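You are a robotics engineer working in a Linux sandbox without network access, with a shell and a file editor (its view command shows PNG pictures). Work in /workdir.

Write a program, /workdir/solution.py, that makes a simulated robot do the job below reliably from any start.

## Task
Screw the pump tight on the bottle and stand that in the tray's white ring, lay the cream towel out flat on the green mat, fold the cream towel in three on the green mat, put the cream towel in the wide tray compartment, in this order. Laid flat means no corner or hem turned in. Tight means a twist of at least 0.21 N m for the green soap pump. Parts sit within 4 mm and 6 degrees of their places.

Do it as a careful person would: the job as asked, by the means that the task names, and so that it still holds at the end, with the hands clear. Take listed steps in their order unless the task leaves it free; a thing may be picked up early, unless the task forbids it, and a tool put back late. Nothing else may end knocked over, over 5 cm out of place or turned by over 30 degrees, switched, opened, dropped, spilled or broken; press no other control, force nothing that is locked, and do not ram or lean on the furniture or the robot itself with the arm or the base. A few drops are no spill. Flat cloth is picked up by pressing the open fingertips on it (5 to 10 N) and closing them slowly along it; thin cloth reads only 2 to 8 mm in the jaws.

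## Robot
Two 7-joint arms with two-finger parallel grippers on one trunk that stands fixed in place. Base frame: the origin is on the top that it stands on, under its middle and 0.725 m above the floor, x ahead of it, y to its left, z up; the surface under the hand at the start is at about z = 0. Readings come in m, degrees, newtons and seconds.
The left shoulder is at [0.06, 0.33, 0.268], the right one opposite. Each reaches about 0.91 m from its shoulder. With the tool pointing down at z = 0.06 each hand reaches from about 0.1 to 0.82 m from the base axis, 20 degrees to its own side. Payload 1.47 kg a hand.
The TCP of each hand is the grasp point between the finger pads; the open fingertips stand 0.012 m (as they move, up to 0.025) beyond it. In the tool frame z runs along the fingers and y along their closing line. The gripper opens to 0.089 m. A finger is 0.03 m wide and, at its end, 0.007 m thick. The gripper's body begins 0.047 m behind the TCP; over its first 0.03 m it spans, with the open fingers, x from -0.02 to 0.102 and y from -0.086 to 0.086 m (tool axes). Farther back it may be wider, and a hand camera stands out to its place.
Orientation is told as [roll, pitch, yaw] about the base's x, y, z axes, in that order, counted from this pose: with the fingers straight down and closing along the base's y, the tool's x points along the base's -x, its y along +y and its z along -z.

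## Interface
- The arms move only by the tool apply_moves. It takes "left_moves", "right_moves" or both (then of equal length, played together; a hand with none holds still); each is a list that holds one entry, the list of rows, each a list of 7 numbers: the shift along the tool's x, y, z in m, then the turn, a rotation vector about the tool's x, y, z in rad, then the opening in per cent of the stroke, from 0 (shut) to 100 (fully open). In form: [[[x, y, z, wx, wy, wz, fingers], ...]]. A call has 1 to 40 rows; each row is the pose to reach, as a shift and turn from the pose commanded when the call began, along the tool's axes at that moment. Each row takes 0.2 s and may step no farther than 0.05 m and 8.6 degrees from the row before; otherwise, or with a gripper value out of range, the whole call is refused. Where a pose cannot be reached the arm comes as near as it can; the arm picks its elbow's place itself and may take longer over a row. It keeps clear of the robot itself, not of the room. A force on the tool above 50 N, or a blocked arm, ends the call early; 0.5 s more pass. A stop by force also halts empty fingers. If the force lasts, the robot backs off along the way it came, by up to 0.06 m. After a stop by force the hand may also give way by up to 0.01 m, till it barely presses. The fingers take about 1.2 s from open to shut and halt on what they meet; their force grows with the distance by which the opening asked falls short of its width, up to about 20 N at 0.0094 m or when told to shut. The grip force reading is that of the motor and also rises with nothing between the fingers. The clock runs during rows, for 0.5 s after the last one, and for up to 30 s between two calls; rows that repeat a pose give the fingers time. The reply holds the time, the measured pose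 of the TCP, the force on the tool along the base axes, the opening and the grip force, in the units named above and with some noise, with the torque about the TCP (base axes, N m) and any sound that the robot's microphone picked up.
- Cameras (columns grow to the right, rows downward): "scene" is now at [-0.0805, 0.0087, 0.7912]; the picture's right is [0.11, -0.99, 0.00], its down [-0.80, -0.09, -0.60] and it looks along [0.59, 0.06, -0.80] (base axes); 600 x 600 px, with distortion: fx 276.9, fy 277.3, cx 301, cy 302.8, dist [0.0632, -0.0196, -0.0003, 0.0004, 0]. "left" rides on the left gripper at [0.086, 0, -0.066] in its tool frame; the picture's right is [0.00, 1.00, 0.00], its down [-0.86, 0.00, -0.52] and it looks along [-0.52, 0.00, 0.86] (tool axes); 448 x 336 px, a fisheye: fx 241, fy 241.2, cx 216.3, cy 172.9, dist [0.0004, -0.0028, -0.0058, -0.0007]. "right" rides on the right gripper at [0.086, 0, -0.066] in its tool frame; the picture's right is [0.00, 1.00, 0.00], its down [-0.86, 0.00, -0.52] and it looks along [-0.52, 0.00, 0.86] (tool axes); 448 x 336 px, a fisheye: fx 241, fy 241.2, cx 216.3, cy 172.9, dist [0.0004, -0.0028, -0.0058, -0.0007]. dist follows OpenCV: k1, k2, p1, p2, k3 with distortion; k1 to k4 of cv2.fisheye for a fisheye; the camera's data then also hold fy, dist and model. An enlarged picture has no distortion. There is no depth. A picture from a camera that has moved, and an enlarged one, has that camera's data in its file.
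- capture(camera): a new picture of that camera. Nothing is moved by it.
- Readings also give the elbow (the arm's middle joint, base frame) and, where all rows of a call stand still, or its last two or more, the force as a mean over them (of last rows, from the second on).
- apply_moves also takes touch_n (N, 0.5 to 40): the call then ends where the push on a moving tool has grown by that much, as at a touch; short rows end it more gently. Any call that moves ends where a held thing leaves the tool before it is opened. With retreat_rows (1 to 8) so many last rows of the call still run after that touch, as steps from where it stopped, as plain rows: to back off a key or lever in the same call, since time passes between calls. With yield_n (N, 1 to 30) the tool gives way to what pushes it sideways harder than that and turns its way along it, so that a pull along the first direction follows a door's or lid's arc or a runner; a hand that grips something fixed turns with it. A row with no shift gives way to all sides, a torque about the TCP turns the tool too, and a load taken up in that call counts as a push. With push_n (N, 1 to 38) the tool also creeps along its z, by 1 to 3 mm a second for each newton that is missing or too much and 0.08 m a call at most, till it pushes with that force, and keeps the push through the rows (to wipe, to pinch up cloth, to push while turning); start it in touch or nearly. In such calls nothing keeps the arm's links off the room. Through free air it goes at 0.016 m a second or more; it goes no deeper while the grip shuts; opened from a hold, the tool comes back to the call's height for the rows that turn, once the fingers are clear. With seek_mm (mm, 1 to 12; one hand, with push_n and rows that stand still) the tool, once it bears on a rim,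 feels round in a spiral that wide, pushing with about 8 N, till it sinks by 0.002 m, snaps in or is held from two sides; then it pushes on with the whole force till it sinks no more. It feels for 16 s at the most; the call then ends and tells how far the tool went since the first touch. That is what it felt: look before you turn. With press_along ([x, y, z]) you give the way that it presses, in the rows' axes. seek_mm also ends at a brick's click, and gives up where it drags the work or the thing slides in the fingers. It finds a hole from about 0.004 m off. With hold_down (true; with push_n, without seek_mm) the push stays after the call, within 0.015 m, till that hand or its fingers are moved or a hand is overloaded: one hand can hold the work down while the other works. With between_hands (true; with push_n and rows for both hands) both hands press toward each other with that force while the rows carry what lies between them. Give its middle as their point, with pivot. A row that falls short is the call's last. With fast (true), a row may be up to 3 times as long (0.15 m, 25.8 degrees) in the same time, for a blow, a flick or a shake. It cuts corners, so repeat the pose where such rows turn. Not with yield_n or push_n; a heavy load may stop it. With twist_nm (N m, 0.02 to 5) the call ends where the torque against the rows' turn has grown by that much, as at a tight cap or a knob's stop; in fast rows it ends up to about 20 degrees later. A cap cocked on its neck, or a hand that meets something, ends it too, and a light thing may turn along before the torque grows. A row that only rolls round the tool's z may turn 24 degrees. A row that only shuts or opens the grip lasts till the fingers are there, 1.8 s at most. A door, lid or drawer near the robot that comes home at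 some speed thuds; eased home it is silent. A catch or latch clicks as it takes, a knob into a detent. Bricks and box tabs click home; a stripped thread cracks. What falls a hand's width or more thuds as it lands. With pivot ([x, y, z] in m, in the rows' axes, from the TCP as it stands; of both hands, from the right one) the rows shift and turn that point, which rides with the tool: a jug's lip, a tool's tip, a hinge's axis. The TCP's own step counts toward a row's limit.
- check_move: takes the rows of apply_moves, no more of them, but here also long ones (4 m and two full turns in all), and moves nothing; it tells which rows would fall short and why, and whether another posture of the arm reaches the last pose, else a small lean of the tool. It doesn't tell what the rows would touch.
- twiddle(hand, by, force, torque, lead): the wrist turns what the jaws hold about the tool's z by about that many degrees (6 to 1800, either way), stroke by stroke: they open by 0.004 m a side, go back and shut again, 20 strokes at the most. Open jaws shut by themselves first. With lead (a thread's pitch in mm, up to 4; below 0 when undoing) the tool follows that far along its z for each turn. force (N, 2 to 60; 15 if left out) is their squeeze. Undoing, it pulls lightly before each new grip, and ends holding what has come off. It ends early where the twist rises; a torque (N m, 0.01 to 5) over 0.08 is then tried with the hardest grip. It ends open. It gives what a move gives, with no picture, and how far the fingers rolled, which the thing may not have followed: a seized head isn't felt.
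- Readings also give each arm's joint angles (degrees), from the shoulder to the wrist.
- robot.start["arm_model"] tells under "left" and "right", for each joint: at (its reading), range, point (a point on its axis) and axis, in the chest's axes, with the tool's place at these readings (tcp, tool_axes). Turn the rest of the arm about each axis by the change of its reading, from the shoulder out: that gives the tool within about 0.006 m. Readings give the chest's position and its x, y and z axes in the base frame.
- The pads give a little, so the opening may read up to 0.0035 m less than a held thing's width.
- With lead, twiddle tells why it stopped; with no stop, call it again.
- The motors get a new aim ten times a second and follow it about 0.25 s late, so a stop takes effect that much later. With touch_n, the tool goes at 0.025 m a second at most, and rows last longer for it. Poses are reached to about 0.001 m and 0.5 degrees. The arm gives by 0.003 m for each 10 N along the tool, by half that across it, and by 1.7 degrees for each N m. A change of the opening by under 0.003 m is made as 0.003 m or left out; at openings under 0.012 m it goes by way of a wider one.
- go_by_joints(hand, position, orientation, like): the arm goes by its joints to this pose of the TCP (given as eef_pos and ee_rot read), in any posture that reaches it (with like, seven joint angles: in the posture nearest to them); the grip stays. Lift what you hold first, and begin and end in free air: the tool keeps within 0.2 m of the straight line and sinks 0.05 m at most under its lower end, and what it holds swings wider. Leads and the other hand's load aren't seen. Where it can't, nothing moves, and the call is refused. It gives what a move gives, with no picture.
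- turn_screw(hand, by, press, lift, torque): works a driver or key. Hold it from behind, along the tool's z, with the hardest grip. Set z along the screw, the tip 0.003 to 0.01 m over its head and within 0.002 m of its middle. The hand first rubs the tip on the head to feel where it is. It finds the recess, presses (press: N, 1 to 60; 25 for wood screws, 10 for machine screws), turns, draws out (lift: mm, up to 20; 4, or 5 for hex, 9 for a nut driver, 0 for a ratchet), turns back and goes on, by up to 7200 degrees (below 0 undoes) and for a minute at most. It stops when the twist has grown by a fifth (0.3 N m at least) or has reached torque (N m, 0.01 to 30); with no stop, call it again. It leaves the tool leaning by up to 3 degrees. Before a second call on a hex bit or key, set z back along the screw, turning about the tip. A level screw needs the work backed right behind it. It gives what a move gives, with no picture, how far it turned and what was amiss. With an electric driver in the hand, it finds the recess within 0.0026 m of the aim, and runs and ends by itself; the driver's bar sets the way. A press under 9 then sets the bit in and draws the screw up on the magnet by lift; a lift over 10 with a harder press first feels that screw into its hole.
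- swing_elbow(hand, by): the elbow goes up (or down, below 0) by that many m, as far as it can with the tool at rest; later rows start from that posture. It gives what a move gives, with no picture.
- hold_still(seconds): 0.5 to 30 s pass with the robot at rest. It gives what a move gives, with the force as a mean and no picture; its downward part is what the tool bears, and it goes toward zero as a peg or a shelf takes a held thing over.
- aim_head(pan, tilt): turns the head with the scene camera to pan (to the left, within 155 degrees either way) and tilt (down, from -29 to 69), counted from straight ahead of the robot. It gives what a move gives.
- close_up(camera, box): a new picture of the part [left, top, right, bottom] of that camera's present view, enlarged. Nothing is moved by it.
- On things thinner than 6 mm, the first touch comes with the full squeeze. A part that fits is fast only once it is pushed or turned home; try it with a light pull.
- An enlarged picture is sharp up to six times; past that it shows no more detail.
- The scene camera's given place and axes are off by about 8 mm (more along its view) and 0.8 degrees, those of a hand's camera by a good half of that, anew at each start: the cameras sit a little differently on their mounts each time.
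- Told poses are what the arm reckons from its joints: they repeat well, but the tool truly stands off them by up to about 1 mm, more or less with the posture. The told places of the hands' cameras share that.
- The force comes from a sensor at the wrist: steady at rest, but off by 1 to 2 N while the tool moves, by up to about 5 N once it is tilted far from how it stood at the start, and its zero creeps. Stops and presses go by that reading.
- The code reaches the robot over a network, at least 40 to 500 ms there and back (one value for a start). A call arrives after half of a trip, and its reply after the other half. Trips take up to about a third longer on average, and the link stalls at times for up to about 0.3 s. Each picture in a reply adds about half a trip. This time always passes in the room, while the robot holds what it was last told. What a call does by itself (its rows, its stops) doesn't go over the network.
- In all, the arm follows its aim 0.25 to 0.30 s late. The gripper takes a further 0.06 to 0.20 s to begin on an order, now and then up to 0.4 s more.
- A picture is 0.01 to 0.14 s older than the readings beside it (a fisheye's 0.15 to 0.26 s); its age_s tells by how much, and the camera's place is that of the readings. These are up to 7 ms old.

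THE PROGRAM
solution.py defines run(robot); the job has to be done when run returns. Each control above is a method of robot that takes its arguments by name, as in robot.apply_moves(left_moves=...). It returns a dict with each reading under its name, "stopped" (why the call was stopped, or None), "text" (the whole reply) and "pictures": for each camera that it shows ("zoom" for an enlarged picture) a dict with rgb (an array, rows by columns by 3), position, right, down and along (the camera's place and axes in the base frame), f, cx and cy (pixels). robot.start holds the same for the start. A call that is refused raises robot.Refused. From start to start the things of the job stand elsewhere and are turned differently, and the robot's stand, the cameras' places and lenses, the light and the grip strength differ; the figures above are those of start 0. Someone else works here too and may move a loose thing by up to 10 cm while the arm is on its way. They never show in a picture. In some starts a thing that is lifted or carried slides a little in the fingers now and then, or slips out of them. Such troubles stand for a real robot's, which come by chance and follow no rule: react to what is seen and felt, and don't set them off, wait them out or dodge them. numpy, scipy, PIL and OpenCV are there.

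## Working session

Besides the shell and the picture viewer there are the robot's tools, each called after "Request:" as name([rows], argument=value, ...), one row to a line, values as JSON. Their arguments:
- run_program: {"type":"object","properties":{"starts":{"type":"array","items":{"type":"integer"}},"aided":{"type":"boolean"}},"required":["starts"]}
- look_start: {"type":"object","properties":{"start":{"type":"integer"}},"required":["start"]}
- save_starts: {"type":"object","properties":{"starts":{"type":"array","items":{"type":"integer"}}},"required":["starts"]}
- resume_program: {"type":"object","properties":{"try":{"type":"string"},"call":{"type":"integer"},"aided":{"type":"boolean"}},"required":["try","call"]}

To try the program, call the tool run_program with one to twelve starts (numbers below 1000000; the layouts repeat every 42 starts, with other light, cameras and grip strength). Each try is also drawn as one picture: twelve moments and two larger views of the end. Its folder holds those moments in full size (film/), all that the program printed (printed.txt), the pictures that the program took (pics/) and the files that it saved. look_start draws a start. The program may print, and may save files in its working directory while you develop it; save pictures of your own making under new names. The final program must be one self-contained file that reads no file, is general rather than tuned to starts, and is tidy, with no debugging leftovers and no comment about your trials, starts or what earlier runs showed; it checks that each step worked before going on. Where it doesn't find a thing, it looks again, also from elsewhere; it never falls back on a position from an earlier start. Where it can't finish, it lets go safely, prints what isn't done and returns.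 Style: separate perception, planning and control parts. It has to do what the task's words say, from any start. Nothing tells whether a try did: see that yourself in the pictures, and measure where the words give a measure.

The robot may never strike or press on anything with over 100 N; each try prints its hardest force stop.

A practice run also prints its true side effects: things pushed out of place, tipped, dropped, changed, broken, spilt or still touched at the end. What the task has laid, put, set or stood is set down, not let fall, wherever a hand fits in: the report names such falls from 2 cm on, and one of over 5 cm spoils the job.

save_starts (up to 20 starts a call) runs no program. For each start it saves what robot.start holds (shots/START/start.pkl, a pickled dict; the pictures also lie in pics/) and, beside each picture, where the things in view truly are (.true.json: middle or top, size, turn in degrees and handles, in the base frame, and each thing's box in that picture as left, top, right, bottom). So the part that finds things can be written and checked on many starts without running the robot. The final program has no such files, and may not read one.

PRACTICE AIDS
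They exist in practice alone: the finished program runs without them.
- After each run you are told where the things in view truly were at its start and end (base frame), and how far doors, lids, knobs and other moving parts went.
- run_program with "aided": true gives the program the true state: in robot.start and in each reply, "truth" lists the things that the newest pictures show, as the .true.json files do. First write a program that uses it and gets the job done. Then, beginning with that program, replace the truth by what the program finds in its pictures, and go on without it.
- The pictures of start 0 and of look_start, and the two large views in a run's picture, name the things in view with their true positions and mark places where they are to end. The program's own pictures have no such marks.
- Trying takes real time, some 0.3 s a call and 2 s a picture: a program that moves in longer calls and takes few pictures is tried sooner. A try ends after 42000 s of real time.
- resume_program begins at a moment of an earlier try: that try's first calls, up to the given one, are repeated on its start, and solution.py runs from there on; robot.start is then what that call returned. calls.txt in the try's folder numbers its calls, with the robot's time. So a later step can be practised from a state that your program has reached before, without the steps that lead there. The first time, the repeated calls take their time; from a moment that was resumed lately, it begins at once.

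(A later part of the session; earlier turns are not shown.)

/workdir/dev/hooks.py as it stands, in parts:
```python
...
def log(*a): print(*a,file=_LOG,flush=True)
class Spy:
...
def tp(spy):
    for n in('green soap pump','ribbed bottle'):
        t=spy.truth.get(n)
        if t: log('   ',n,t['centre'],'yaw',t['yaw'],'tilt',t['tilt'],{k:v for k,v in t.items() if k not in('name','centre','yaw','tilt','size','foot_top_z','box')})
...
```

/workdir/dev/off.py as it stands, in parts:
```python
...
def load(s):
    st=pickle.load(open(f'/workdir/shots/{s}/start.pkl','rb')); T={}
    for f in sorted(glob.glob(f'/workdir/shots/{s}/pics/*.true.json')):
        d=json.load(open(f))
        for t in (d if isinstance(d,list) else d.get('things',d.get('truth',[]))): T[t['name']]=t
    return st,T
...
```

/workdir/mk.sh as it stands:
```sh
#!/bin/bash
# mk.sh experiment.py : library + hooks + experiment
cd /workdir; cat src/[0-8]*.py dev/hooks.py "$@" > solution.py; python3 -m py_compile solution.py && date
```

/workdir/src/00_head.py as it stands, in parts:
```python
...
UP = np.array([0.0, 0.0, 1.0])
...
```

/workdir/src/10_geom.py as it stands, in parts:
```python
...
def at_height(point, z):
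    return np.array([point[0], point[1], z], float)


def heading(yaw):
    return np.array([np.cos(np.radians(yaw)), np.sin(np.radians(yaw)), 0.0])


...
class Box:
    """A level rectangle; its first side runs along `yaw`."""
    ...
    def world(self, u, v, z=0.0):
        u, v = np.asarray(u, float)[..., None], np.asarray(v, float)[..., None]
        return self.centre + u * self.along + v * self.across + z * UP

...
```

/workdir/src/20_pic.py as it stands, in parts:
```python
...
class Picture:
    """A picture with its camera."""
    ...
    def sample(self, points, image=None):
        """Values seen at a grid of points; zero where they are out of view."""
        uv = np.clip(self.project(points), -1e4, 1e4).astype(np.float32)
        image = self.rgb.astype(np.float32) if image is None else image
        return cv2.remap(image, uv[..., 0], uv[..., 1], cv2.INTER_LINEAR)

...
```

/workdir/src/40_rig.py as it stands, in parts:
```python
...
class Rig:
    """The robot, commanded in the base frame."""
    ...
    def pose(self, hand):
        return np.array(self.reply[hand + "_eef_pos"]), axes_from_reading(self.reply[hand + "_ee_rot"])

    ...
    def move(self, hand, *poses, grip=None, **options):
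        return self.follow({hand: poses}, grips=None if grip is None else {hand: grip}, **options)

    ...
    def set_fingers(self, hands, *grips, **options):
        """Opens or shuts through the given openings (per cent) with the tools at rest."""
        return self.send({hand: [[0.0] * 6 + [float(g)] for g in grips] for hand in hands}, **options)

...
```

Request:
resume_program(try="012_start0", call=47, aided=true)

```text
start 0: the program ran to its end; ended at 198 s after 18 calls; force stops 0; side effects: wash bottle/cap is still touched; picture: runs/013_start0/film.png
truly, at the start (base frame, m): washstand tray middle [0.563, -0.204, 0.01], turned 77.0 degrees; ribbed bottle middle [0.5, -0.164, 0.051], turned 77.0 degrees; green soap pump middle [0.625, -0.195, 0.02], turned -6.0 degrees; cream towel middle [0.355, 0.223, 0.018], its own corners [[0.265, 0.15, 0.007], [0.408, 0.131, 0.003], [0.484, 0.124, 0.003], [0.272, 0.19, 0.058]], 32% lying open; green mat top [0.385, 0.12, 0.0], turned -90.0 degrees; wide tray compartment top [0.571, -0.17, 0.005], turned 77.0 degrees; green soap pump head middle [0.638, -0.132, 0.018], slid to -0.0 (shut 0.0, open 0.009); blank module middle [0.285, 0.392, 0.016], turned -87.0 degrees; blue barred rocker middle [0.375, 0.433, 0.021], turned -90.0 degrees; red switch module middle [0.285, 0.448, 0.018], turned -92.0 degrees; red barred rocker middle [0.375, 0.485, 0.021], turned -90.0 degrees
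truly, at the end (base frame, m): washstand tray middle [0.563, -0.204, 0.01], turned 77.0 degrees; ribbed bottle middle [0.525, -0.183, 0.069], turned -53.0 degrees; green soap pump middle [0.525, -0.183, 0.08], turned 5.0 degrees; cream towel middle [0.355, 0.223, 0.018], its own corners [[0.265, 0.15, 0.007], [0.408, 0.131, 0.003], [0.484, 0.124, 0.003], [0.272, 0.19, 0.058]], 32% lying open; green mat top [0.385, 0.12, 0.0], turned -90.0 degrees; wide tray compartment top [0.571, -0.17, 0.005], turned 77.0 degrees; green soap pump head middle [0.531, -0.178, 0.144], slid to -0.0 (shut 0.0, open 0.009); blue barred rocker middle [0.375, 0.433, 0.021], turned -90.0 degrees; blank module middle [0.285, 0.392, 0.016], turned -87.0 degrees; red switch module middle [0.285, 0.448, 0.018], turned -92.0 degrees; red barred rocker middle [0.375, 0.485, 0.021], turned -90.0 degrees; rocker board middle [0.375, 0.485, 0.011], turned -90.0 degrees; yellow switch module middle [0.287, 0.504, 0.018], turned -86.0 degrees; yellow barred rocker middle [0.375, 0.537, 0.021], turned -90.0 degrees; socket guard middle [0.21, 0.47, 0.011], turned -105.0 degrees
truly, parts that move: green soap pump head slides from 0 (shut) to 9 (open) mm: -0 at the start, -0 to -0 on the way, -0 at the end
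```

```bash
cd /workdir; grep -vE "^(left_|right_|chest|head|clock)" runs/013_start0/log.txt | cut -c1-260 | grep -v ^TEXT | head -70
```

```text
    green soap pump [0.5, -0.165, 0.081] yaw 5.0 tilt 0 {}
    ribbed bottle [0.5, -0.164, 0.051] yaw 77.0 tilt 0 {}
#1 apply  t=77.2/6 r p=[0.4961,-0.1771,0.1122] r=[2.0,70.4,-103.1] F=[-1.6,-0.1,-2.3] T=[0.3,-0.17,-0.22] g=0.0289/19.4
TRY (0, 0)
    green soap pump [0.5, -0.164, 0.073] yaw 5.0 tilt 0 {}
    ribbed bottle [0.5, -0.164, 0.051] yaw 77.0 tilt 0 {}
#2 apply {'push_n': 8,'seek_mm': 5,'press_along': [-0.9420574527872967,-0.011707090952347732,0.33524722171756116]} t=95.1/96 r p=[0.5017,-0.1764,0.1023] r=[1.0,71.2,-101.5] F=[-3.0,2.5,3.7] T=[0.59,-0.07,-0.18] g=0.0289/19.4
      >> ['the right tool went since the first touch: [0.0052, 0.0003, -0.0011]']
right joints allow a turn about the tool's z of: [330.0, -20.0]
the right tool went since the first touch: [0.0052, 0.0003, -0.0011]
    green soap pump [0.505, -0.163, 0.064] yaw 8.0 tilt 0 {}
    ribbed bottle [0.505, -0.163, 0.051] yaw 128.0 tilt 0 {}
#3 apply  t=96.5/103 r p=[0.5024,-0.179,0.1175] r=[2.6,69.4,-102.8] F=[-1.4,0.0,-2.5] T=[0.29,-0.16,-0.19] g=0.0289/19.7
    green soap pump [0.506, -0.167, 0.079] yaw 5.0 tilt 2 {}
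    ribbed bottle [0.506, -0.168, 0.066] yaw 125.0 tilt 2 {}
#4 apply  t=97.4/108 r p=[0.5043,-0.1801,0.1126] r=[1.5,70.4,-103.8] F=[-1.7,-0.2,-2.4] T=[0.3,-0.17,-0.23] g=0.0289/20.2
TRY (2, 0)
    green soap pump [0.508, -0.168, 0.074] yaw 5.0 tilt 1 {}
    ribbed bottle [0.508, -0.168, 0.061] yaw 125.0 tilt 1 {}
#5 apply {'push_n': 8,'seek_mm': 5,'press_along': [-0.9420574527872968,-0.008781098401147325,0.33533661887539146]} t=115.4/230 r p=[0.5094,-0.1779,0.1015] r=[0.4,71.3,-101.4] F=[-4.2,1.7,4.4] T=[0.66,0.02,-0.13] g=0.0289/19.6
      >> ['the right tool went since the first touch: [0.0049, 0.0024, -0.0009]']
right joints allow a turn about the tool's z of: [320.0, -20.0]
the right tool went since the first touch: [0.0049, 0.0024, -0.0009]
    green soap pump [0.512, -0.165, 0.064] yaw 8.0 tilt 1 {}
    ribbed bottle [0.512, -0.165, 0.051] yaw 171.0 tilt 1 {}
#6 apply  t=116.8/239 r p=[0.5098,-0.1798,0.1169] r=[3.6,69.7,-102.0] F=[-1.4,0.2,-2.4] T=[0.29,-0.16,-0.2] g=0.0289/20.3
    green soap pump [0.514, -0.168, 0.079] yaw 5.0 tilt 2 {}
    ribbed bottle [0.514, -0.169, 0.066] yaw 168.0 tilt 2 {}
#7 apply  t=117.8/244 r p=[0.5102,-0.1792,0.1131] r=[1.9,70.0,-103.2] F=[-1.7,0.0,-2.3] T=[0.27,-0.16,-0.23] g=0.0289/20.2
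TRY (0, 2)
    green soap pump [0.514, -0.167, 0.075] yaw 5.0 tilt 2 {}
    ribbed bottle [0.514, -0.168, 0.062] yaw 169.0 tilt 2 {}
#8 apply {'push_n': 8,'seek_mm': 5,'press_along': [-0.9396926207859084,-0.011339738864431959,0.3418321061032704]} t=135.7/367 r p=[0.5159,-0.1782,0.1005] r=[1.8,70.7,-100.4] F=[-3.0,0.2,5.9] T=[0.49,-0.06,-0.21] g=0.0289/19.9
      >> ['the right tool went since the first touch: [0.0059, 0.0009, -0.0013]']
right joints allow a turn about the tool's z of: [320.0, -20.0]
the right tool went since the first touch: [0.0059, 0.0009, -0.0013]
    green soap pump [0.519, -0.166, 0.063] yaw 8.0 tilt 0 {}
    ribbed bottle [0.519, -0.166, 0.051] yaw -155.0 tilt 0 {}
#9 apply  t=137.1/376 r p=[0.5156,-0.1792,0.1167] r=[2.3,69.9,-102.9] F=[-1.5,-0.2,-2.3] T=[0.29,-0.16,-0.2] g=0.0289/20.0
    green soap pump [0.519, -0.167, 0.079] yaw 5.0 tilt 1 {}
    ribbed bottle [0.519, -0.167, 0.067] yaw -158.0 tilt 1 {}
#10 apply  t=138.1/382 r p=[0.5126,-0.1795,0.1125] r=[1.8,70.4,-103.4] F=[-1.8,0.0,-2.3] T=[0.28,-0.17,-0.24] g=0.0289/19.8
TRY (-3, 0)
    green soap pump [0.516, -0.167, 0.075] yaw 5.0 tilt 1 {}
    ribbed bottle [0.516, -0.167, 0.063] yaw -158.0 tilt 1 {}
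#11 apply {'push_n': 8,'seek_mm': 5,'press_along': [-0.9420574527872968,-0.010536788439805211,0.33528604465036255]} t=156.1/497 r p=[0.5156,-0.1851,0.1002] r=[3.5,71.4,-99.5] F=[-0.2,3.3,6.0] T=[0.62,-0.27,-0.25] g=0.0289/19.8
      >> ['the right tool went since the first touch: [0.0027, -0.0056, -0.0003]']
right joints allow a turn about the tool's z of: [330.0, -20.0]
the right tool went since the first touch: [0.0027, -0.0056, -0.0003]
    green soap pump [0.52, -0.171, 0.064] yaw 8.0 tilt 3 {}
    ribbed bottle [0.52, -0.17, 0.052] yaw -122.0 tilt 3 {}
#12 apply  t=157.5/506 r p=[0.5135,-0.1886,0.1147] r=[0.1,69.5,-105.0] F=[-1.6,-0.2,-2.2] T=[0.27,-0.15,-0.21] g=0.0289/20.2
    green soap pump [0.517, -0.175, 0.077] yaw 5.0 tilt 1 {}
    ribbed bottle [0.517, -0.175, 0.065] yaw -124.0 tilt 1 {}
#13 apply  t=158.4/511 r p=[0.514,-0.1911,0.113] r=[2.5,70.4,-102.7] F=[-1.5,0.0,-2.4] T=[0.29,-0.16,-0.2] g=0.0289/19.7
TRY (0, -3)
    green soap pump [0.518, -0.177, 0.076] yaw 5.0 tilt 2 {}
    ribbed bottle [0.519, -0.177, 0.064] yaw -124.0 tilt 2 {}
#14 apply {'push_n': 8,'seek_mm': 5,'press_along': [-0.9420574527872969,-0.014632191963246333,0.33513229418583484]} t=176.6/625 r p=[0.5173,-0.1961,0.0995] r=[4.4,71.1,-98.9] F=[-0.2,3.0,6.7] T=[0.65,-0.27,-0.27] g=0.0289/19.5
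      >> ['the right tool went since the first touch: [0.0029, -0.0052, -0.0005]']
right joints allow a turn about the tool's z of: [330.0, -20.0]
the right tool went since the first touch: [0.0029, -0.0052, -0.0005]
    green soap pump [0.521, -0.182, 0.063] yaw 7.0 tilt 3 {}
    ribbed bottle [0.522, -0.181, 0.052] yaw -87.0 tilt 3 {}
#15 apply  t=178.0/636 r p=[0.5142,-0.1988,0.115] r=[0.4,69.6,-104.6] F=[-1.8,-0.2,-2.6] T=[0.32,-0.19,-0.24] g=0.0289/19.9
    green soap pump [0.518, -0.185, 0.078] yaw 5.0 tilt 1 {}
    ribbed bottle [0.518, -0.185, 0.067] yaw -89.0 tilt 1 {}
#16 apply  t=178.9/641 r p=[0.5179,-0.1964,0.1127] r=[1.5,70.3,-103.5] F=[-1.7,-0.1,-2.4] T=[0.3,-0.17,-0.23] g=0.0289/19.5
TRY (2.5, 2.5)
    green soap pump [0.522, -0.182, 0.076] yaw 5.0 tilt 2 {}
```

```bash
cd /workdir; cat > dev/e9.py <<'E'
def run(robot):
    spy=Spy(robot); rig=Rig(spy,None); hand='right'; rig.grip[hand]=0.0
    try:
        p0,R=rig.pose(hand); tp(spy)
        for off in [(0,0),(1.5,0),(0,2.5),(-3,0),(0,-3),(2.5,2.5),(-1.5,-1.5)]:
            T=spy.truth; d=np.array(T['ribbed bottle']['centre'])-np.array(T['green soap pump']['centre']); d[2]=0
            p=rig.pose(hand)[0]+d+np.array([*off,0])/1000
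            rig.move(hand,(at_height(p,0.114),R),step=0.012); log('TRY',off); tp(spy)
            rig.move(hand,(at_height(p,0.102),R),step=0.0022,touch_n=6); tp(spy)
            if rig.pose(hand)[0][2]>0.107:
                down=(rig.pose(hand)[1].T@-UP).tolist()
                rig.set_fingers([hand],0,0,push_n=6,seek_mm=5,press_along=down); tp(spy)
            rig.move(hand,(at_height(rig.pose(hand)[0],0.12),R),step=0.008); tp(spy)
    except Exception: log(_tb.format_exc()); print('EXC')
E
./mk.sh dev/e9.py
```

```text
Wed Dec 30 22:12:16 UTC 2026
```

Request:
resume_program(try="012_start0", call=47, aided=true)

```text
start 0: the program ran to its end; ended at 107 s after 21 calls; force stops 0; side effects: wash bottle/cap is still touched; picture: runs/014_start0/film.png
truly, at the start (base frame, m): washstand tray middle [0.563, -0.204, 0.01], turned 77.0 degrees; ribbed bottle middle [0.5, -0.164, 0.051], turned 77.0 degrees; green soap pump middle [0.625, -0.195, 0.02], turned -6.0 degrees; cream towel middle [0.355, 0.223, 0.018], its own corners [[0.265, 0.15, 0.007], [0.408, 0.131, 0.003], [0.484, 0.124, 0.003], [0.272, 0.19, 0.058]], 32% lying open; green mat top [0.385, 0.12, 0.0], turned -90.0 degrees; wide tray compartment top [0.571, -0.17, 0.005], turned 77.0 degrees; green soap pump head middle [0.638, -0.132, 0.018], slid to -0.0 (shut 0.0, open 0.009); blank module middle [0.285, 0.392, 0.016], turned -87.0 degrees; blue barred rocker middle [0.375, 0.433, 0.021], turned -90.0 degrees; red switch module middle [0.285, 0.448, 0.018], turned -92.0 degrees; red barred rocker middle [0.375, 0.485, 0.021], turned -90.0 degrees
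truly, at the end (base frame, m): washstand tray middle [0.563, -0.204, 0.01], turned 77.0 degrees; ribbed bottle middle [0.499, -0.164, 0.066], turned 77.0 degrees; green soap pump middle [0.499, -0.164, 0.079], turned 5.0 degrees; cream towel middle [0.355, 0.223, 0.018], its own corners [[0.265, 0.15, 0.007], [0.408, 0.131, 0.003], [0.484, 0.124, 0.003], [0.272, 0.19, 0.058]], 32% lying open; green mat top [0.385, 0.12, 0.0], turned -90.0 degrees; wide tray compartment top [0.571, -0.17, 0.005], turned 77.0 degrees; green soap pump head middle [0.505, -0.164, 0.143], slid to -0.0 (shut 0.0, open 0.009); blue barred rocker middle [0.375, 0.433, 0.021], turned -90.0 degrees; blank module middle [0.285, 0.392, 0.016], turned -87.0 degrees; red switch module middle [0.285, 0.448, 0.018], turned -92.0 degrees; red barred rocker middle [0.375, 0.485, 0.021], turned -90.0 degrees; rocker board middle [0.375, 0.485, 0.011], turned -90.0 degrees; yellow switch module middle [0.287, 0.504, 0.018], turned -86.0 degrees; yellow barred rocker middle [0.375, 0.537, 0.021], turned -90.0 degrees; socket guard middle [0.21, 0.47, 0.011], turned -105.0 degrees
truly, parts that move: green soap pump head slides from 0 (shut) to 9 (open) mm: -0 at the start, -0 to -0 on the way, -0 at the end
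```

```bash
cd /workdir; python3 - <<'E'
import re
L=[l.rstrip() for l in open('runs/014_start0/log.txt')]
out=''
for l in L:
    if l.startswith('TRY'): out+='\n\n'+l
    elif l.startswith('#'): out+='\n'+re.sub(r"'press_along.*?\]|r=\[.*?\]|T=\[.*",'',l)
    elif 'soap pump' in l or 'ribbed' in l: out+=' '+re.sub(r'green soap pump|ribbed bottle|\{\}|\s\s+','',l)
    elif 'since' in l: out+=l[-32:]
print(out)
E
```

```text
  [0.5, -0.165, 0.081] yaw 5.0 tilt 0   [0.5, -0.164, 0.051] yaw 77.0 tilt 0 
#1 apply  t=77.3/3 r p=[0.4961,-0.1772,0.1144]  F=[-1.5,-0.1,-2.5] 

TRY (0, 0)  [0.5, -0.164, 0.075] yaw 5.0 tilt 0   [0.5, -0.164, 0.051] yaw 77.0 tilt 0 
#2 apply {'touch_n': 6} t=79.3/9 r p=[0.4972,-0.1769,0.1035]  F=[-2.8,-0.4,2.1]   [0.501, -0.164, 0.065] yaw 5.0 tilt 0   [0.501, -0.164, 0.051] yaw 77.0 tilt 0 
#3 apply  t=80.7/14 r p=[0.4968,-0.1777,0.1183]  F=[-1.5,-0.3,-2.4]   [0.501, -0.164, 0.079] yaw 5.0 tilt 0   [0.501, -0.164, 0.066] yaw 77.0 tilt 0 
#4 apply  t=81.7/18 r p=[0.4978,-0.1776,0.1135]  F=[-1.6,0.0,-2.2] 

TRY (1.5, 0)  [0.502, -0.164, 0.075] yaw 5.0 tilt 0   [0.502, -0.164, 0.061] yaw 77.0 tilt 0 
#5 apply {'touch_n': 6} t=83.7/25 r p=[0.4988,-0.1772,0.1037]  F=[-2.1,-0.2,0.7]   [0.503, -0.164, 0.065] yaw 5.0 tilt 0   [0.502, -0.164, 0.051] yaw 77.0 tilt 0 
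#6 apply  t=85.1/30 r p=[0.4986,-0.1775,0.119]  F=[-1.7,0.0,-2.4]   [0.502, -0.164, 0.08] yaw 5.0 tilt 0   [0.502, -0.164, 0.066] yaw 77.0 tilt 0 
#7 apply  t=86.1/34 r p=[0.4988,-0.1751,0.1141]  F=[-1.4,0.0,-2.6] 

TRY (0, 2.5)  [0.503, -0.162, 0.075] yaw 5.0 tilt 0   [0.503, -0.162, 0.061] yaw 77.0 tilt 0 
#8 apply {'touch_n': 6} t=88.0/41 r p=[0.4988,-0.1751,0.1037]  F=[-1.9,-0.1,1.1]   [0.503, -0.162, 0.065] yaw 5.0 tilt 0   [0.503, -0.162, 0.051] yaw 77.0 tilt 0 
#9 apply  t=89.5/49 r p=[0.4986,-0.1751,0.1181]  F=[-1.4,-0.2,-2.6]   [0.502, -0.162, 0.079] yaw 5.0 tilt 0   [0.502, -0.162, 0.065] yaw 77.0 tilt 0 
#10 apply  t=90.5/55 r p=[0.4958,-0.1756,0.1137]  F=[-1.5,-0.2,-2.3] 

TRY (-3, 0)  [0.499, -0.162, 0.075] yaw 5.0 tilt 0   [0.499, -0.162, 0.061] yaw 77.0 tilt 0 
#11 apply {'touch_n': 6} t=92.5/65 r p=[0.4953,-0.1745,0.1036]  F=[-1.5,-0.1,0.9]   [0.499, -0.161, 0.065] yaw 5.0 tilt 0   [0.499, -0.161, 0.051] yaw 77.0 tilt 0 
#12 apply  t=94.0/72 r p=[0.4947,-0.1745,0.1184]  F=[-1.5,-0.2,-2.1]   [0.499, -0.161, 0.079] yaw 5.0 tilt 0   [0.499, -0.161, 0.066] yaw 77.0 tilt 0 
#13 apply  t=95.0/75 r p=[0.4952,-0.1777,0.1141]  F=[-1.5,-0.1,-2.5] 

TRY (0, -3)  [0.499, -0.164, 0.075] yaw 5.0 tilt 0   [0.499, -0.164, 0.061] yaw 77.0 tilt 0 
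#14 apply {'touch_n': 6} t=96.9/82 r p=[0.4952,-0.1777,0.1036]  F=[-2.3,-0.5,1.9]   [0.499, -0.165, 0.065] yaw 5.0 tilt 0   [0.499, -0.165, 0.051] yaw 77.0 tilt 0 
#15 apply  t=98.3/89 r p=[0.4945,-0.1774,0.1186]  F=[-1.6,-0.2,-2.4]   [0.498, -0.164, 0.08] yaw 5.0 tilt 0   [0.498, -0.164, 0.066] yaw 77.0 tilt 0 
#16 apply  t=99.3/92 r p=[0.4971,-0.1751,0.1138]  F=[-1.6,-0.3,-2.2] 

TRY (2.5, 2.5)  [0.501, -0.162, 0.075] yaw 5.0 tilt 0   [0.501, -0.162, 0.061] yaw 77.0 tilt 0 
#17 apply {'touch_n': 6} t=101.3/99 r p=[0.4972,-0.175,0.1035]  F=[-2.5,-0.3,1.0]   [0.501, -0.162, 0.065] yaw 5.0 tilt 0   [0.501, -0.162, 0.051] yaw 77.0 tilt 0 
#18 apply  t=102.7/106 r p=[0.4971,-0.175,0.1186]  F=[-1.4,-0.3,-2.4]   [0.501, -0.162, 0.08] yaw 5.0 tilt 0   [0.501, -0.162, 0.066] yaw 77.0 tilt 0 
#19 apply  t=103.7/111 r p=[0.4961,-0.1761,0.1137]  F=[-1.5,-0.2,-2.2] 

TRY (-1.5, -1.5)  [0.5, -0.163, 0.075] yaw 5.0 tilt 0   [0.5, -0.163, 0.061] yaw 77.0 tilt 0 
#20 apply {'touch_n': 6} t=105.6/117 r p=[0.4953,-0.1765,0.1038]  F=[-2.0,-0.4,0.6]   [0.499, -0.163, 0.065] yaw 5.0 tilt 0   [0.499, -0.163, 0.051] yaw 77.0 tilt 0 
#21 apply  t=107.0/123 r p=[0.4952,-0.1772,0.1183]  F=[-1.4,-0.1,-2.5]   [0.499, -0.164, 0.079] yaw 5.0 tilt 0   [0.499, -0.164, 0.066] yaw 77.0 tilt 0 
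```

```bash
cd /workdir; cat > dev/fmt.py <<'E'
import re,sys
out=''
for l in open(sys.argv[1]):
    l=l.rstrip()
    if l.startswith('TRY'): out+='\n'+l
    elif l.startswith('#'): out+='\n'+re.sub(r"'press_along.*?\]|r=\[.*?\]|T=\[.*",'',l)
    elif 'soap pump' in l or 'ribbed' in l: out+=' '+re.sub(r'green soap pump|ribbed bottle|\{\}|\s\s+','',l)
    elif 'since' in l: out+=l[-32:]
print(out)
E
sed -i 's/for off in .*/for off in [(4,0),(0,-3.5),(-3,0),(0,2.5),(2,0),(0,-1.5),(0,0)]:/; s/if rig.pose(hand)\[0\]\[2\]>0.107:/if rig.pose(hand)[0][2]<0.107: break\n            if 0:/' dev/e9.py; ./mk.sh dev/e9.py
```

```text
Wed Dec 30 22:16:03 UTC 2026
```

Request:
resume_program(try="012_start0", call=47, aided=true)

```text
start 0: the program ran to its end; ended at 103 s after 20 calls; force stops 0; side effects: wash bottle/cap is still touched; picture: runs/015_start0/film.png
truly, at the start (base frame, m): washstand tray middle [0.563, -0.204, 0.01], turned 77.0 degrees; ribbed bottle middle [0.5, -0.164, 0.051], turned 77.0 degrees; green soap pump middle [0.625, -0.195, 0.02], turned -6.0 degrees; cream towel middle [0.355, 0.223, 0.018], its own corners [[0.265, 0.15, 0.007], [0.408, 0.131, 0.003], [0.484, 0.124, 0.003], [0.272, 0.19, 0.058]], 32% lying open; green mat top [0.385, 0.12, 0.0], turned -90.0 degrees; wide tray compartment top [0.571, -0.17, 0.005], turned 77.0 degrees; green soap pump head middle [0.638, -0.132, 0.018], slid to -0.0 (shut 0.0, open 0.009); blank module middle [0.285, 0.392, 0.016], turned -87.0 degrees; blue barred rocker middle [0.375, 0.433, 0.021], turned -90.0 degrees; red switch module middle [0.285, 0.448, 0.018], turned -92.0 degrees; red barred rocker middle [0.375, 0.485, 0.021], turned -90.0 degrees
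truly, at the end (base frame, m): washstand tray middle [0.563, -0.204, 0.01], turned 77.0 degrees; ribbed bottle middle [0.501, -0.164, 0.051], turned 77.0 degrees; green soap pump middle [0.501, -0.164, 0.065], turned 5.0 degrees; cream towel middle [0.355, 0.223, 0.018], its own corners [[0.265, 0.15, 0.007], [0.408, 0.131, 0.003], [0.484, 0.124, 0.003], [0.272, 0.19, 0.058]], 32% lying open; green mat top [0.385, 0.12, 0.0], turned -90.0 degrees; wide tray compartment top [0.571, -0.17, 0.005], turned 77.0 degrees; green soap pump head middle [0.507, -0.164, 0.129], slid to -0.0 (shut 0.0, open 0.009); blue barred rocker middle [0.375, 0.433, 0.021], turned -90.0 degrees; blank module middle [0.285, 0.392, 0.016], turned -87.0 degrees; red switch module middle [0.285, 0.448, 0.018], turned -92.0 degrees; red barred rocker middle [0.375, 0.485, 0.021], turned -90.0 degrees; rocker board middle [0.375, 0.485, 0.011], turned -90.0 degrees; yellow switch module middle [0.287, 0.504, 0.018], turned -86.0 degrees; yellow barred rocker middle [0.375, 0.537, 0.021], turned -90.0 degrees; socket guard middle [0.21, 0.47, 0.011], turned -105.0 degrees
truly, parts that move: green soap pump head slides from 0 (shut) to 9 (open) mm: -0 at the start, -0 to -0 on the way, -0 at the end
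```

```bash
cd /workdir; python3 dev/fmt.py runs/015_start0/log.txt; sed -i 's/for off in .*/for off in [(-2.5,2.5)]:/; s/if 0:/if 1:/' dev/e9.py; ./mk.sh dev/e9.py
```

```text
  [0.5, -0.165, 0.081] yaw 5.0 tilt 0   [0.5, -0.164, 0.051] yaw 77.0 tilt 0 
#1 apply  t=77.3/4 r p=[0.5003,-0.1772,0.1145]  F=[-1.5,-0.3,-2.5] 
TRY (4, 0)  [0.504, -0.164, 0.075] yaw 5.0 tilt 0   [0.501, -0.164, 0.051] yaw 77.0 tilt 1 
#2 apply {'touch_n': 6} t=79.0/10 r p=[0.5003,-0.1766,0.111]  F=[-1.8,-0.1,-1.9]   [0.504, -0.163, 0.072] yaw 5.0 tilt 0   [0.501, -0.164, 0.051] yaw 76.0 tilt 1 
#3 apply  t=80.2/16 r p=[0.5005,-0.177,0.12]  F=[-1.6,-0.1,-2.3]   [0.504, -0.164, 0.081] yaw 5.0 tilt 0   [0.501, -0.164, 0.051] yaw 76.0 tilt 1 
#4 apply  t=81.1/21 r p=[0.4974,-0.1816,0.1139]  F=[-1.4,-0.2,-2.3] 
TRY (0, -3.5)  [0.501, -0.168, 0.075] yaw 5.0 tilt 0   [0.5, -0.165, 0.051] yaw 77.0 tilt 1 
#5 apply {'touch_n': 6} t=82.8/30 r p=[0.4971,-0.1802,0.1105]  F=[-1.5,0.0,-1.8]   [0.501, -0.167, 0.072] yaw 5.0 tilt 1   [0.5, -0.164, 0.051] yaw 77.0 tilt 0 
#6 apply  t=84.0/35 r p=[0.4974,-0.1809,0.1197]  F=[-1.5,0.1,-2.4]   [0.501, -0.168, 0.081] yaw 5.0 tilt 0   [0.5, -0.164, 0.051] yaw 77.0 tilt 0 
#7 apply  t=85.0/40 r p=[0.4938,-0.1769,0.1142]  F=[-1.6,0.0,-2.3] 
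TRY (-3, 0)  [0.498, -0.163, 0.075] yaw 5.0 tilt 1   [0.5, -0.164, 0.051] yaw 77.0 tilt 0 
#8 apply {'touch_n': 6} t=86.7/49 r p=[0.4937,-0.1768,0.1107]  F=[-1.6,0.1,-2.3]   [0.498, -0.163, 0.072] yaw 5.0 tilt 1   [0.5, -0.164, 0.051] yaw 77.0 tilt 0 
#9 apply  t=87.9/56 r p=[0.4932,-0.1769,0.1195]  F=[-1.5,-0.3,-2.3]   [0.497, -0.164, 0.081] yaw 5.0 tilt 0   [0.5, -0.164, 0.051] yaw 77.0 tilt 0 
#10 apply  t=89.1/63 r p=[0.4961,-0.1743,0.1141]  F=[-1.7,-0.6,-2.1] 
TRY (0, 2.5)  [0.5, -0.161, 0.075] yaw 5.0 tilt 1   [0.5, -0.164, 0.051] yaw 77.0 tilt 0 
#11 apply {'touch_n': 6} t=90.8/73 r p=[0.4964,-0.174,0.1106]  F=[-1.7,-0.4,-2.1]   [0.501, -0.161, 0.072] yaw 5.0 tilt 1   [0.5, -0.164, 0.051] yaw 77.0 tilt 0 
#12 apply  t=92.0/81 r p=[0.4956,-0.1743,0.1199]  F=[-1.7,-0.2,-2.3]   [0.5, -0.161, 0.081] yaw 5.0 tilt 1   [0.5, -0.164, 0.051] yaw 77.0 tilt 0 
#13 apply  t=93.0/87 r p=[0.4974,-0.1775,0.1138]  F=[-1.7,-0.1,-2.2] 
TRY (2, 0)  [0.501, -0.165, 0.075] yaw 5.0 tilt 0   [0.5, -0.164, 0.051] yaw 77.0 tilt 0 
#14 apply {'touch_n': 6} t=94.8/97 r p=[0.498,-0.1772,0.1106]  F=[-1.7,-0.2,-1.8]   [0.502, -0.164, 0.072] yaw 5.0 tilt 0   [0.5, -0.164, 0.051] yaw 77.0 tilt 0 
#15 apply  t=96.0/103 r p=[0.4979,-0.1771,0.1203]  F=[-1.6,-0.1,-2.4]   [0.502, -0.164, 0.081] yaw 5.0 tilt 1   [0.5, -0.164, 0.051] yaw 77.0 tilt 0 
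#16 apply  t=97.0/108 r p=[0.4958,-0.1783,0.1135]  F=[-1.6,-0.3,-2.1] 
TRY (0, -1.5)  [0.5, -0.165, 0.075] yaw 5.0 tilt 1   [0.5, -0.164, 0.051] yaw 77.0 tilt 0 
#17 apply {'touch_n': 6} t=98.7/117 r p=[0.4967,-0.178,0.1104]  F=[-1.5,-0.1,-1.6]   [0.501, -0.165, 0.071] yaw 5.0 tilt 1   [0.501, -0.164, 0.051] yaw 77.0 tilt 0 
#18 apply  t=99.9/121 r p=[0.496,-0.1781,0.1196]  F=[-1.7,-0.3,-2.2]   [0.5, -0.165, 0.081] yaw 5.0 tilt 1   [0.501, -0.164, 0.051] yaw 77.0 tilt 0 
#19 apply  t=100.9/126 r p=[0.4968,-0.1778,0.1138]  F=[-1.5,0.0,-2.1] 
TRY (0, 0)  [0.501, -0.165, 0.075] yaw 5.0 tilt 0   [0.501, -0.164, 0.051] yaw 77.0 tilt 0 
#20 apply {'touch_n': 6} t=102.9/135 r p=[0.4973,-0.1772,0.1039]  F=[-1.9,-0.3,1.4]   [0.501, -0.164, 0.065] yaw 5.0 tilt 1   [0.501, -0.164, 0.051] yaw 77.0 tilt 0 
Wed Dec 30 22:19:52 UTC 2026
```

Request:
resume_program(try="012_start0", call=47, aided=true)

```text
start 0: the program ran to its end; ended at 98 s after 4 calls; force stops 0; side effects: wash bottle/cap is still touched; picture: runs/016_start0/film.png
truly, at the start (base frame, m): washstand tray middle [0.563, -0.204, 0.01], turned 77.0 degrees; ribbed bottle middle [0.5, -0.164, 0.051], turned 77.0 degrees; green soap pump middle [0.625, -0.195, 0.02], turned -6.0 degrees; cream towel middle [0.355, 0.223, 0.018], its own corners [[0.265, 0.15, 0.007], [0.408, 0.131, 0.003], [0.484, 0.124, 0.003], [0.272, 0.19, 0.058]], 32% lying open; green mat top [0.385, 0.12, 0.0], turned -90.0 degrees; wide tray compartment top [0.571, -0.17, 0.005], turned 77.0 degrees; green soap pump head middle [0.638, -0.132, 0.018], slid to -0.0 (shut 0.0, open 0.009); blank module middle [0.285, 0.392, 0.016], turned -87.0 degrees; blue barred rocker middle [0.375, 0.433, 0.021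], turned -90.0 degrees; red switch module middle [0.285, 0.448, 0.018], turned -92.0 degrees; red barred rocker middle [0.375, 0.485, 0.021], turned -90.0 degrees
truly, at the end (base frame, m): washstand tray middle [0.563, -0.204, 0.01], turned 77.0 degrees; ribbed bottle middle [0.5, -0.163, 0.051], turned 78.0 degrees; green soap pump middle [0.501, -0.167, 0.079], turned 5.0 degrees; cream towel middle [0.355, 0.223, 0.018], its own corners [[0.265, 0.15, 0.007], [0.408, 0.131, 0.003], [0.484, 0.124, 0.003], [0.272, 0.19, 0.058]], 32% lying open; green mat top [0.385, 0.12, 0.0], turned -90.0 degrees; wide tray compartment top [0.571, -0.17, 0.005], turned 77.0 degrees; green soap pump head middle [0.508, -0.166, 0.143], slid to -0.0 (shut 0.0, open 0.009); blue barred rocker middle [0.375, 0.433, 0.021], turned -90.0 degrees; blank module middle [0.285, 0.392, 0.016], turned -87.0 degrees; red switch module middle [0.285, 0.448, 0.018], turned -92.0 degrees; red barred rocker middle [0.375, 0.485, 0.021], turned -90.0 degrees; rocker board middle [0.375, 0.485, 0.011], turned -90.0 degrees; yellow switch module middle [0.287, 0.504, 0.018], turned -86.0 degrees; yellow barred rocker middle [0.375, 0.537, 0.021], turned -90.0 degrees; socket guard middle [0.21, 0.47, 0.011], turned -105.0 degrees
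truly, parts that move: green soap pump head slides from 0 (shut) to 9 (open) mm: -0 at the start, -0 to -0 on the way, -0 at the end
```

```bash
cd /workdir; python3 dev/fmt.py runs/016_start0/log.txt
```

```text
  [0.5, -0.165, 0.081] yaw 5.0 tilt 0   [0.5, -0.164, 0.051] yaw 77.0 tilt 0 
#1 apply  t=77.2/4 r p=[0.4937,-0.1751,0.1137]  F=[-1.5,-0.2,-2.4] 
TRY (-2.5, 2.5)  [0.498, -0.162, 0.075] yaw 5.0 tilt 0   [0.5, -0.164, 0.051] yaw 77.0 tilt 0 
#2 apply {'touch_n': 6} t=79.0/11 r p=[0.4947,-0.1749,0.1108]  F=[-1.8,-0.2,-2.0]   [0.499, -0.162, 0.072] yaw 5.0 tilt 0   [0.5, -0.164, 0.051] yaw 77.0 tilt 0 
#3 apply {'push_n': 6,'seek_mm': 5,} t=96.4/89 r p=[0.4976,-0.1787,0.1113]  F=[-2.1,0.5,3.3] uch: [0.0029, -0.0038, 0.0006]']  [0.501, -0.165, 0.072] yaw 5.0 tilt 0   [0.502, -0.165, 0.052] yaw 78.0 tilt 3 
#4 apply  t=97.6/94 r p=[0.4973,-0.1793,0.1177]  F=[-1.4,-0.2,-2.1]   [0.501, -0.167, 0.079] yaw 5.0 tilt 0   [0.5, -0.163, 0.051] yaw 78.0 tilt 0 
```

```bash
cd /workdir; for s in 0 1 2 11 29; do ls runs/012_start$s/c*.pkl | grep -v cal | xargs -n1 basename | tr '\n' ' '; echo; done
python3 - <<'E'
import glob,pickle,numpy as np,cv2
rows=[]
for s in (1,2,11,29):
    fs=sorted(f for f in glob.glob(f'/workdir/runs/012_start{s}/c[0-9]*.pkl'))[:7]
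    ims=[]
    for f in fs:
        d=pickle.load(open(f,'rb')); im=d['pic']['rgb']; 
        if s==1: print(f[-8:],im.shape,d['pic']['f'])
        ims.append(cv2.resize(im,(270,270),interpolation=cv2.INTER_AREA)[:,:,::-1])
    rows.append(np.hstack(ims))
cv2.imwrite('/workdir/v/a.png',np.vstack(rows))
E
```

```text
c029.pkl c032.pkl c035.pkl c038.pkl c045.pkl c046.pkl 
c030.pkl c033.pkl c036.pkl c039.pkl c046.pkl c047.pkl c070.pkl c106.pkl c107.pkl c146.pkl c147.pkl c152.pkl 
c030.pkl c033.pkl c036.pkl c039.pkl c046.pkl c047.pkl c055.pkl c084.pkl c085.pkl c103.pkl c104.pkl c109.pkl 
c030.pkl c033.pkl c036.pkl c039.pkl c046.pkl c047.pkl c092.pkl c121.pkl c122.pkl c160.pkl c161.pkl c166.pkl 
c029.pkl c032.pkl c035.pkl c038.pkl c045.pkl c046.pkl c054.pkl c084.pkl c085.pkl c104.pkl c105.pkl c110.pkl 
c030.pkl (336, 448, 3) 241.0
c033.pkl (448, 448, 3) 629.6
c036.pkl (448, 448, 3) 628.2
c039.pkl (448, 448, 3) 625.8
c046.pkl (448, 448, 3) 517.7
c047.pkl (448, 448, 3) 809.5
c070.pkl (448, 448, 3) 624.8
```

View /workdir/v/a.png

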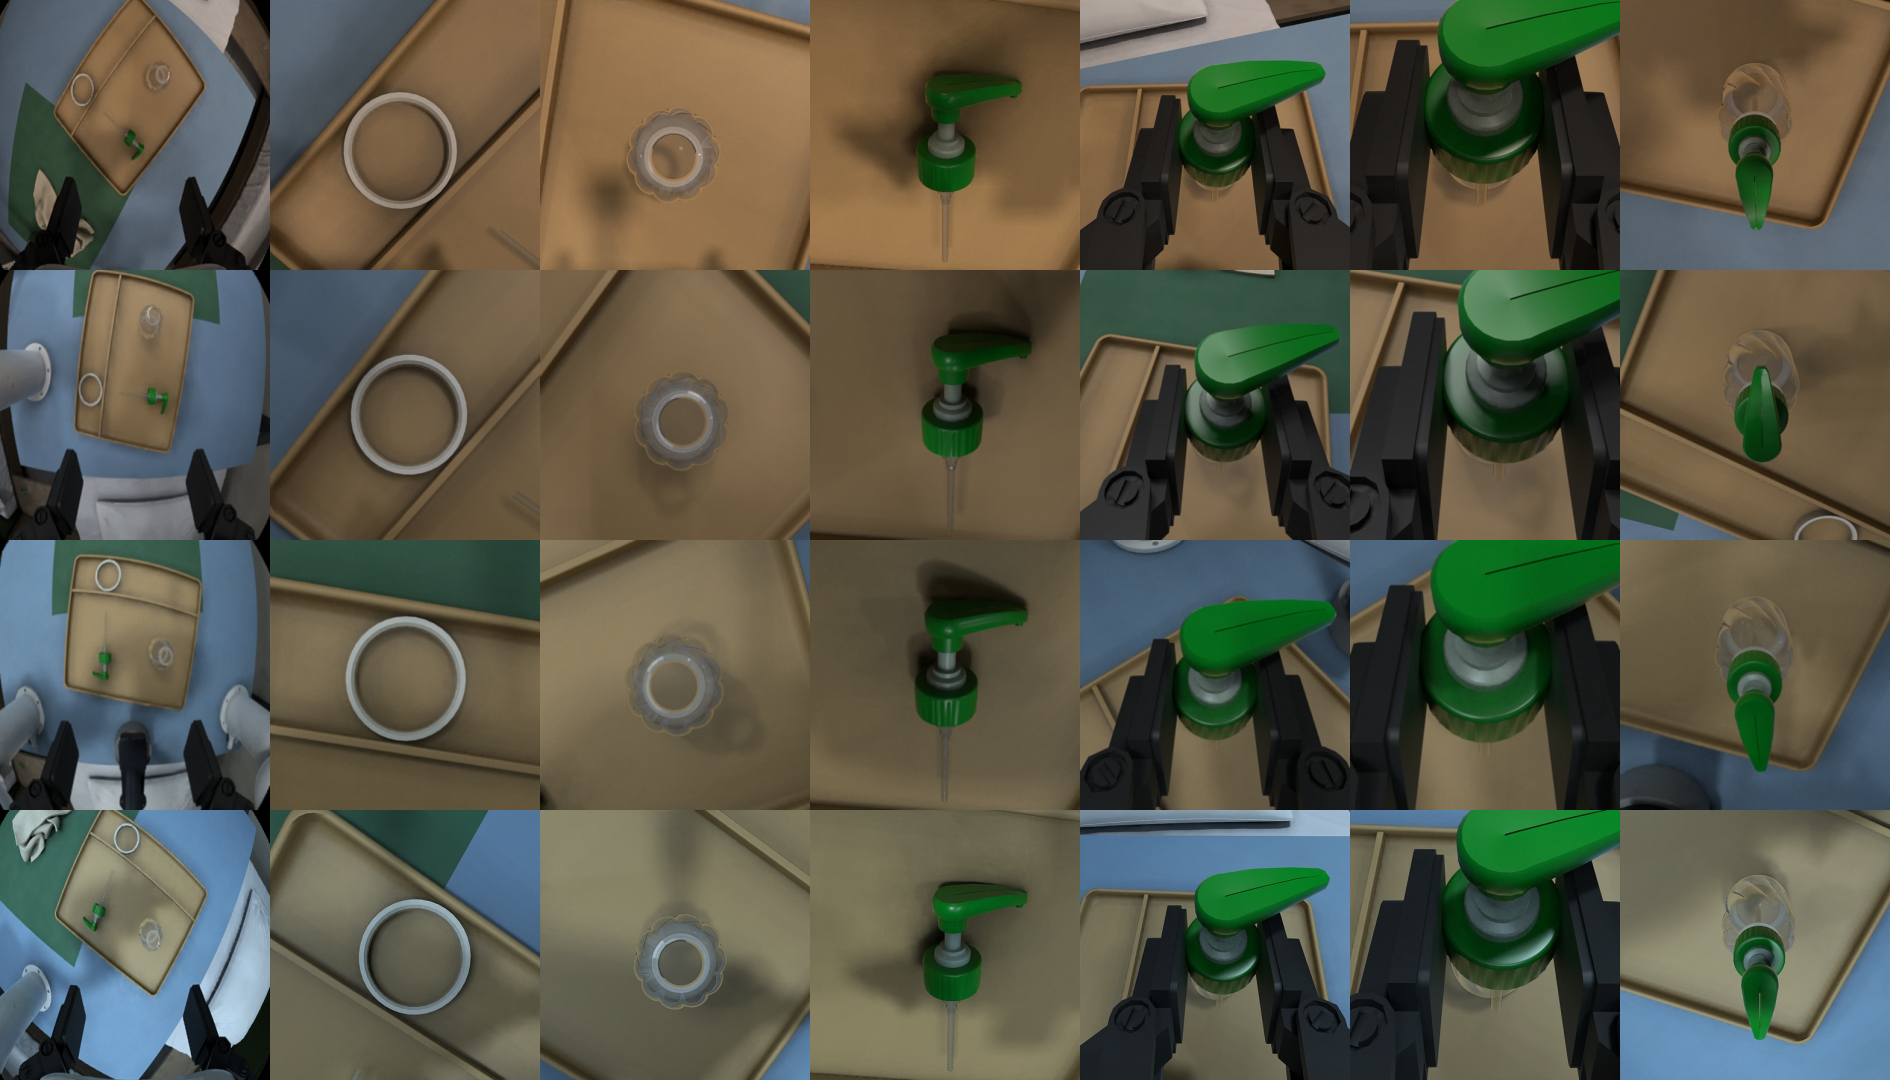

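```bash
cd /workdir; cat >> dev/off.py <<'E'
def loadc(f):
    d=pickle.load(open(f,'rb')); return Picture(d['pic'],d['cast']),d
E
python3 - <<'E'
exec(open('/workdir/dev/off.py').read())
p,d=loadc('runs/012_start2/c039.pkl'); T=d['truth']; P=T['green soap pump']; print(P, T['green soap pump head'])
c=np.array(P['centre']); h=np.array(T['green soap pump head']['centre']); a=heading(P['yaw']+90); a=a*np.sign(a@(h-c)); n=np.cross(UP,a); n*=np.sign(n@(h-c))
S=np.arange(0.055,-0.03,-0.000125); N=np.arange(-0.025,0.045,0.000125)
pts=c+0.034*a+S[:,None,None]*a+N[None,:,None]*n
im=np.clip(p.sample(pts)*1.8,0,255).astype(np.uint8)[:,:,::-1].copy()
for s in np.arange(-0.03,0.055,0.005):
    y=int((0.055-s)/0.000125); cv2.line(im,(0,y),(len(N),y),(200,200,200),1); cv2.putText(im,f'{s*1000:.0f}',(0,y),0,0.4,(0,255,255),1)
for s in np.arange(-0.02,0.045,0.005):
    x=int((s+0.025)/0.000125); cv2.line(im,(x,0),(x,len(S)),(200,200,200),1); cv2.putText(im,f'{s*1000:.0f}',(x,12),0,0.4,(0,255,255),1)
p2,d2=loadc('runs/012_start2/c033.pkl'); t=d2['truth']['washstand tray']; B=Box(t['centre'],t['yaw'],[1,1])
u=np.arange(-0.135,-0.045,0.000132); v=np.arange(-0.115,-0.025,0.000132)
im2=np.clip(p2.sample(B.world(*np.meshgrid(u,v),0.012))*1.4,0,255).astype(np.uint8)[:len(im),:,::-1].copy()
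for s in np.arange(-0.13,-0.045,0.01):
    x=int((s+0.135)/0.000132); cv2.line(im2,(x,0),(x,700),(200,0,0),1); cv2.putText(im2,f'{s*1000:.0f}',(x,12),0,0.4,(0,255,255),1)
for s in np.arange(-0.11,-0.025,0.01):
    y=int((s+0.115)/0.000132); cv2.line(im2,(0,y),(700,y),(200,0,0),1); cv2.putText(im2,f'{s*1000:.0f}',(0,y),0,0.4,(0,255,255),1)
cv2.imwrite('v/a.png',np.hstack([im,im2[:len(im)]])); print(p.position-c, p2.position-B.world(-0.09,-0.07))
E
```

```text
{'name': 'green soap pump', 'centre': [0.352, -0.382, 0.02], 'size': [0.029, 0.029, 0.094], 'yaw': -94.0, 'tilt': 90, 'foot_top_z': [0.001, 0.039]} {'name': 'green soap pump head', 'centre': [0.416, -0.392, 0.018], 'handles': [[0.424, -0.387, 0.021]], 'moves': 'slides', 'axis': [-1.0, 0.07, -0.01], 'now': -0.0, 'shut_open': [0.0, 0.009]}
[ 0.1415 -0.0069  0.1579] [-0.0008 -0.0006  0.2194]
```

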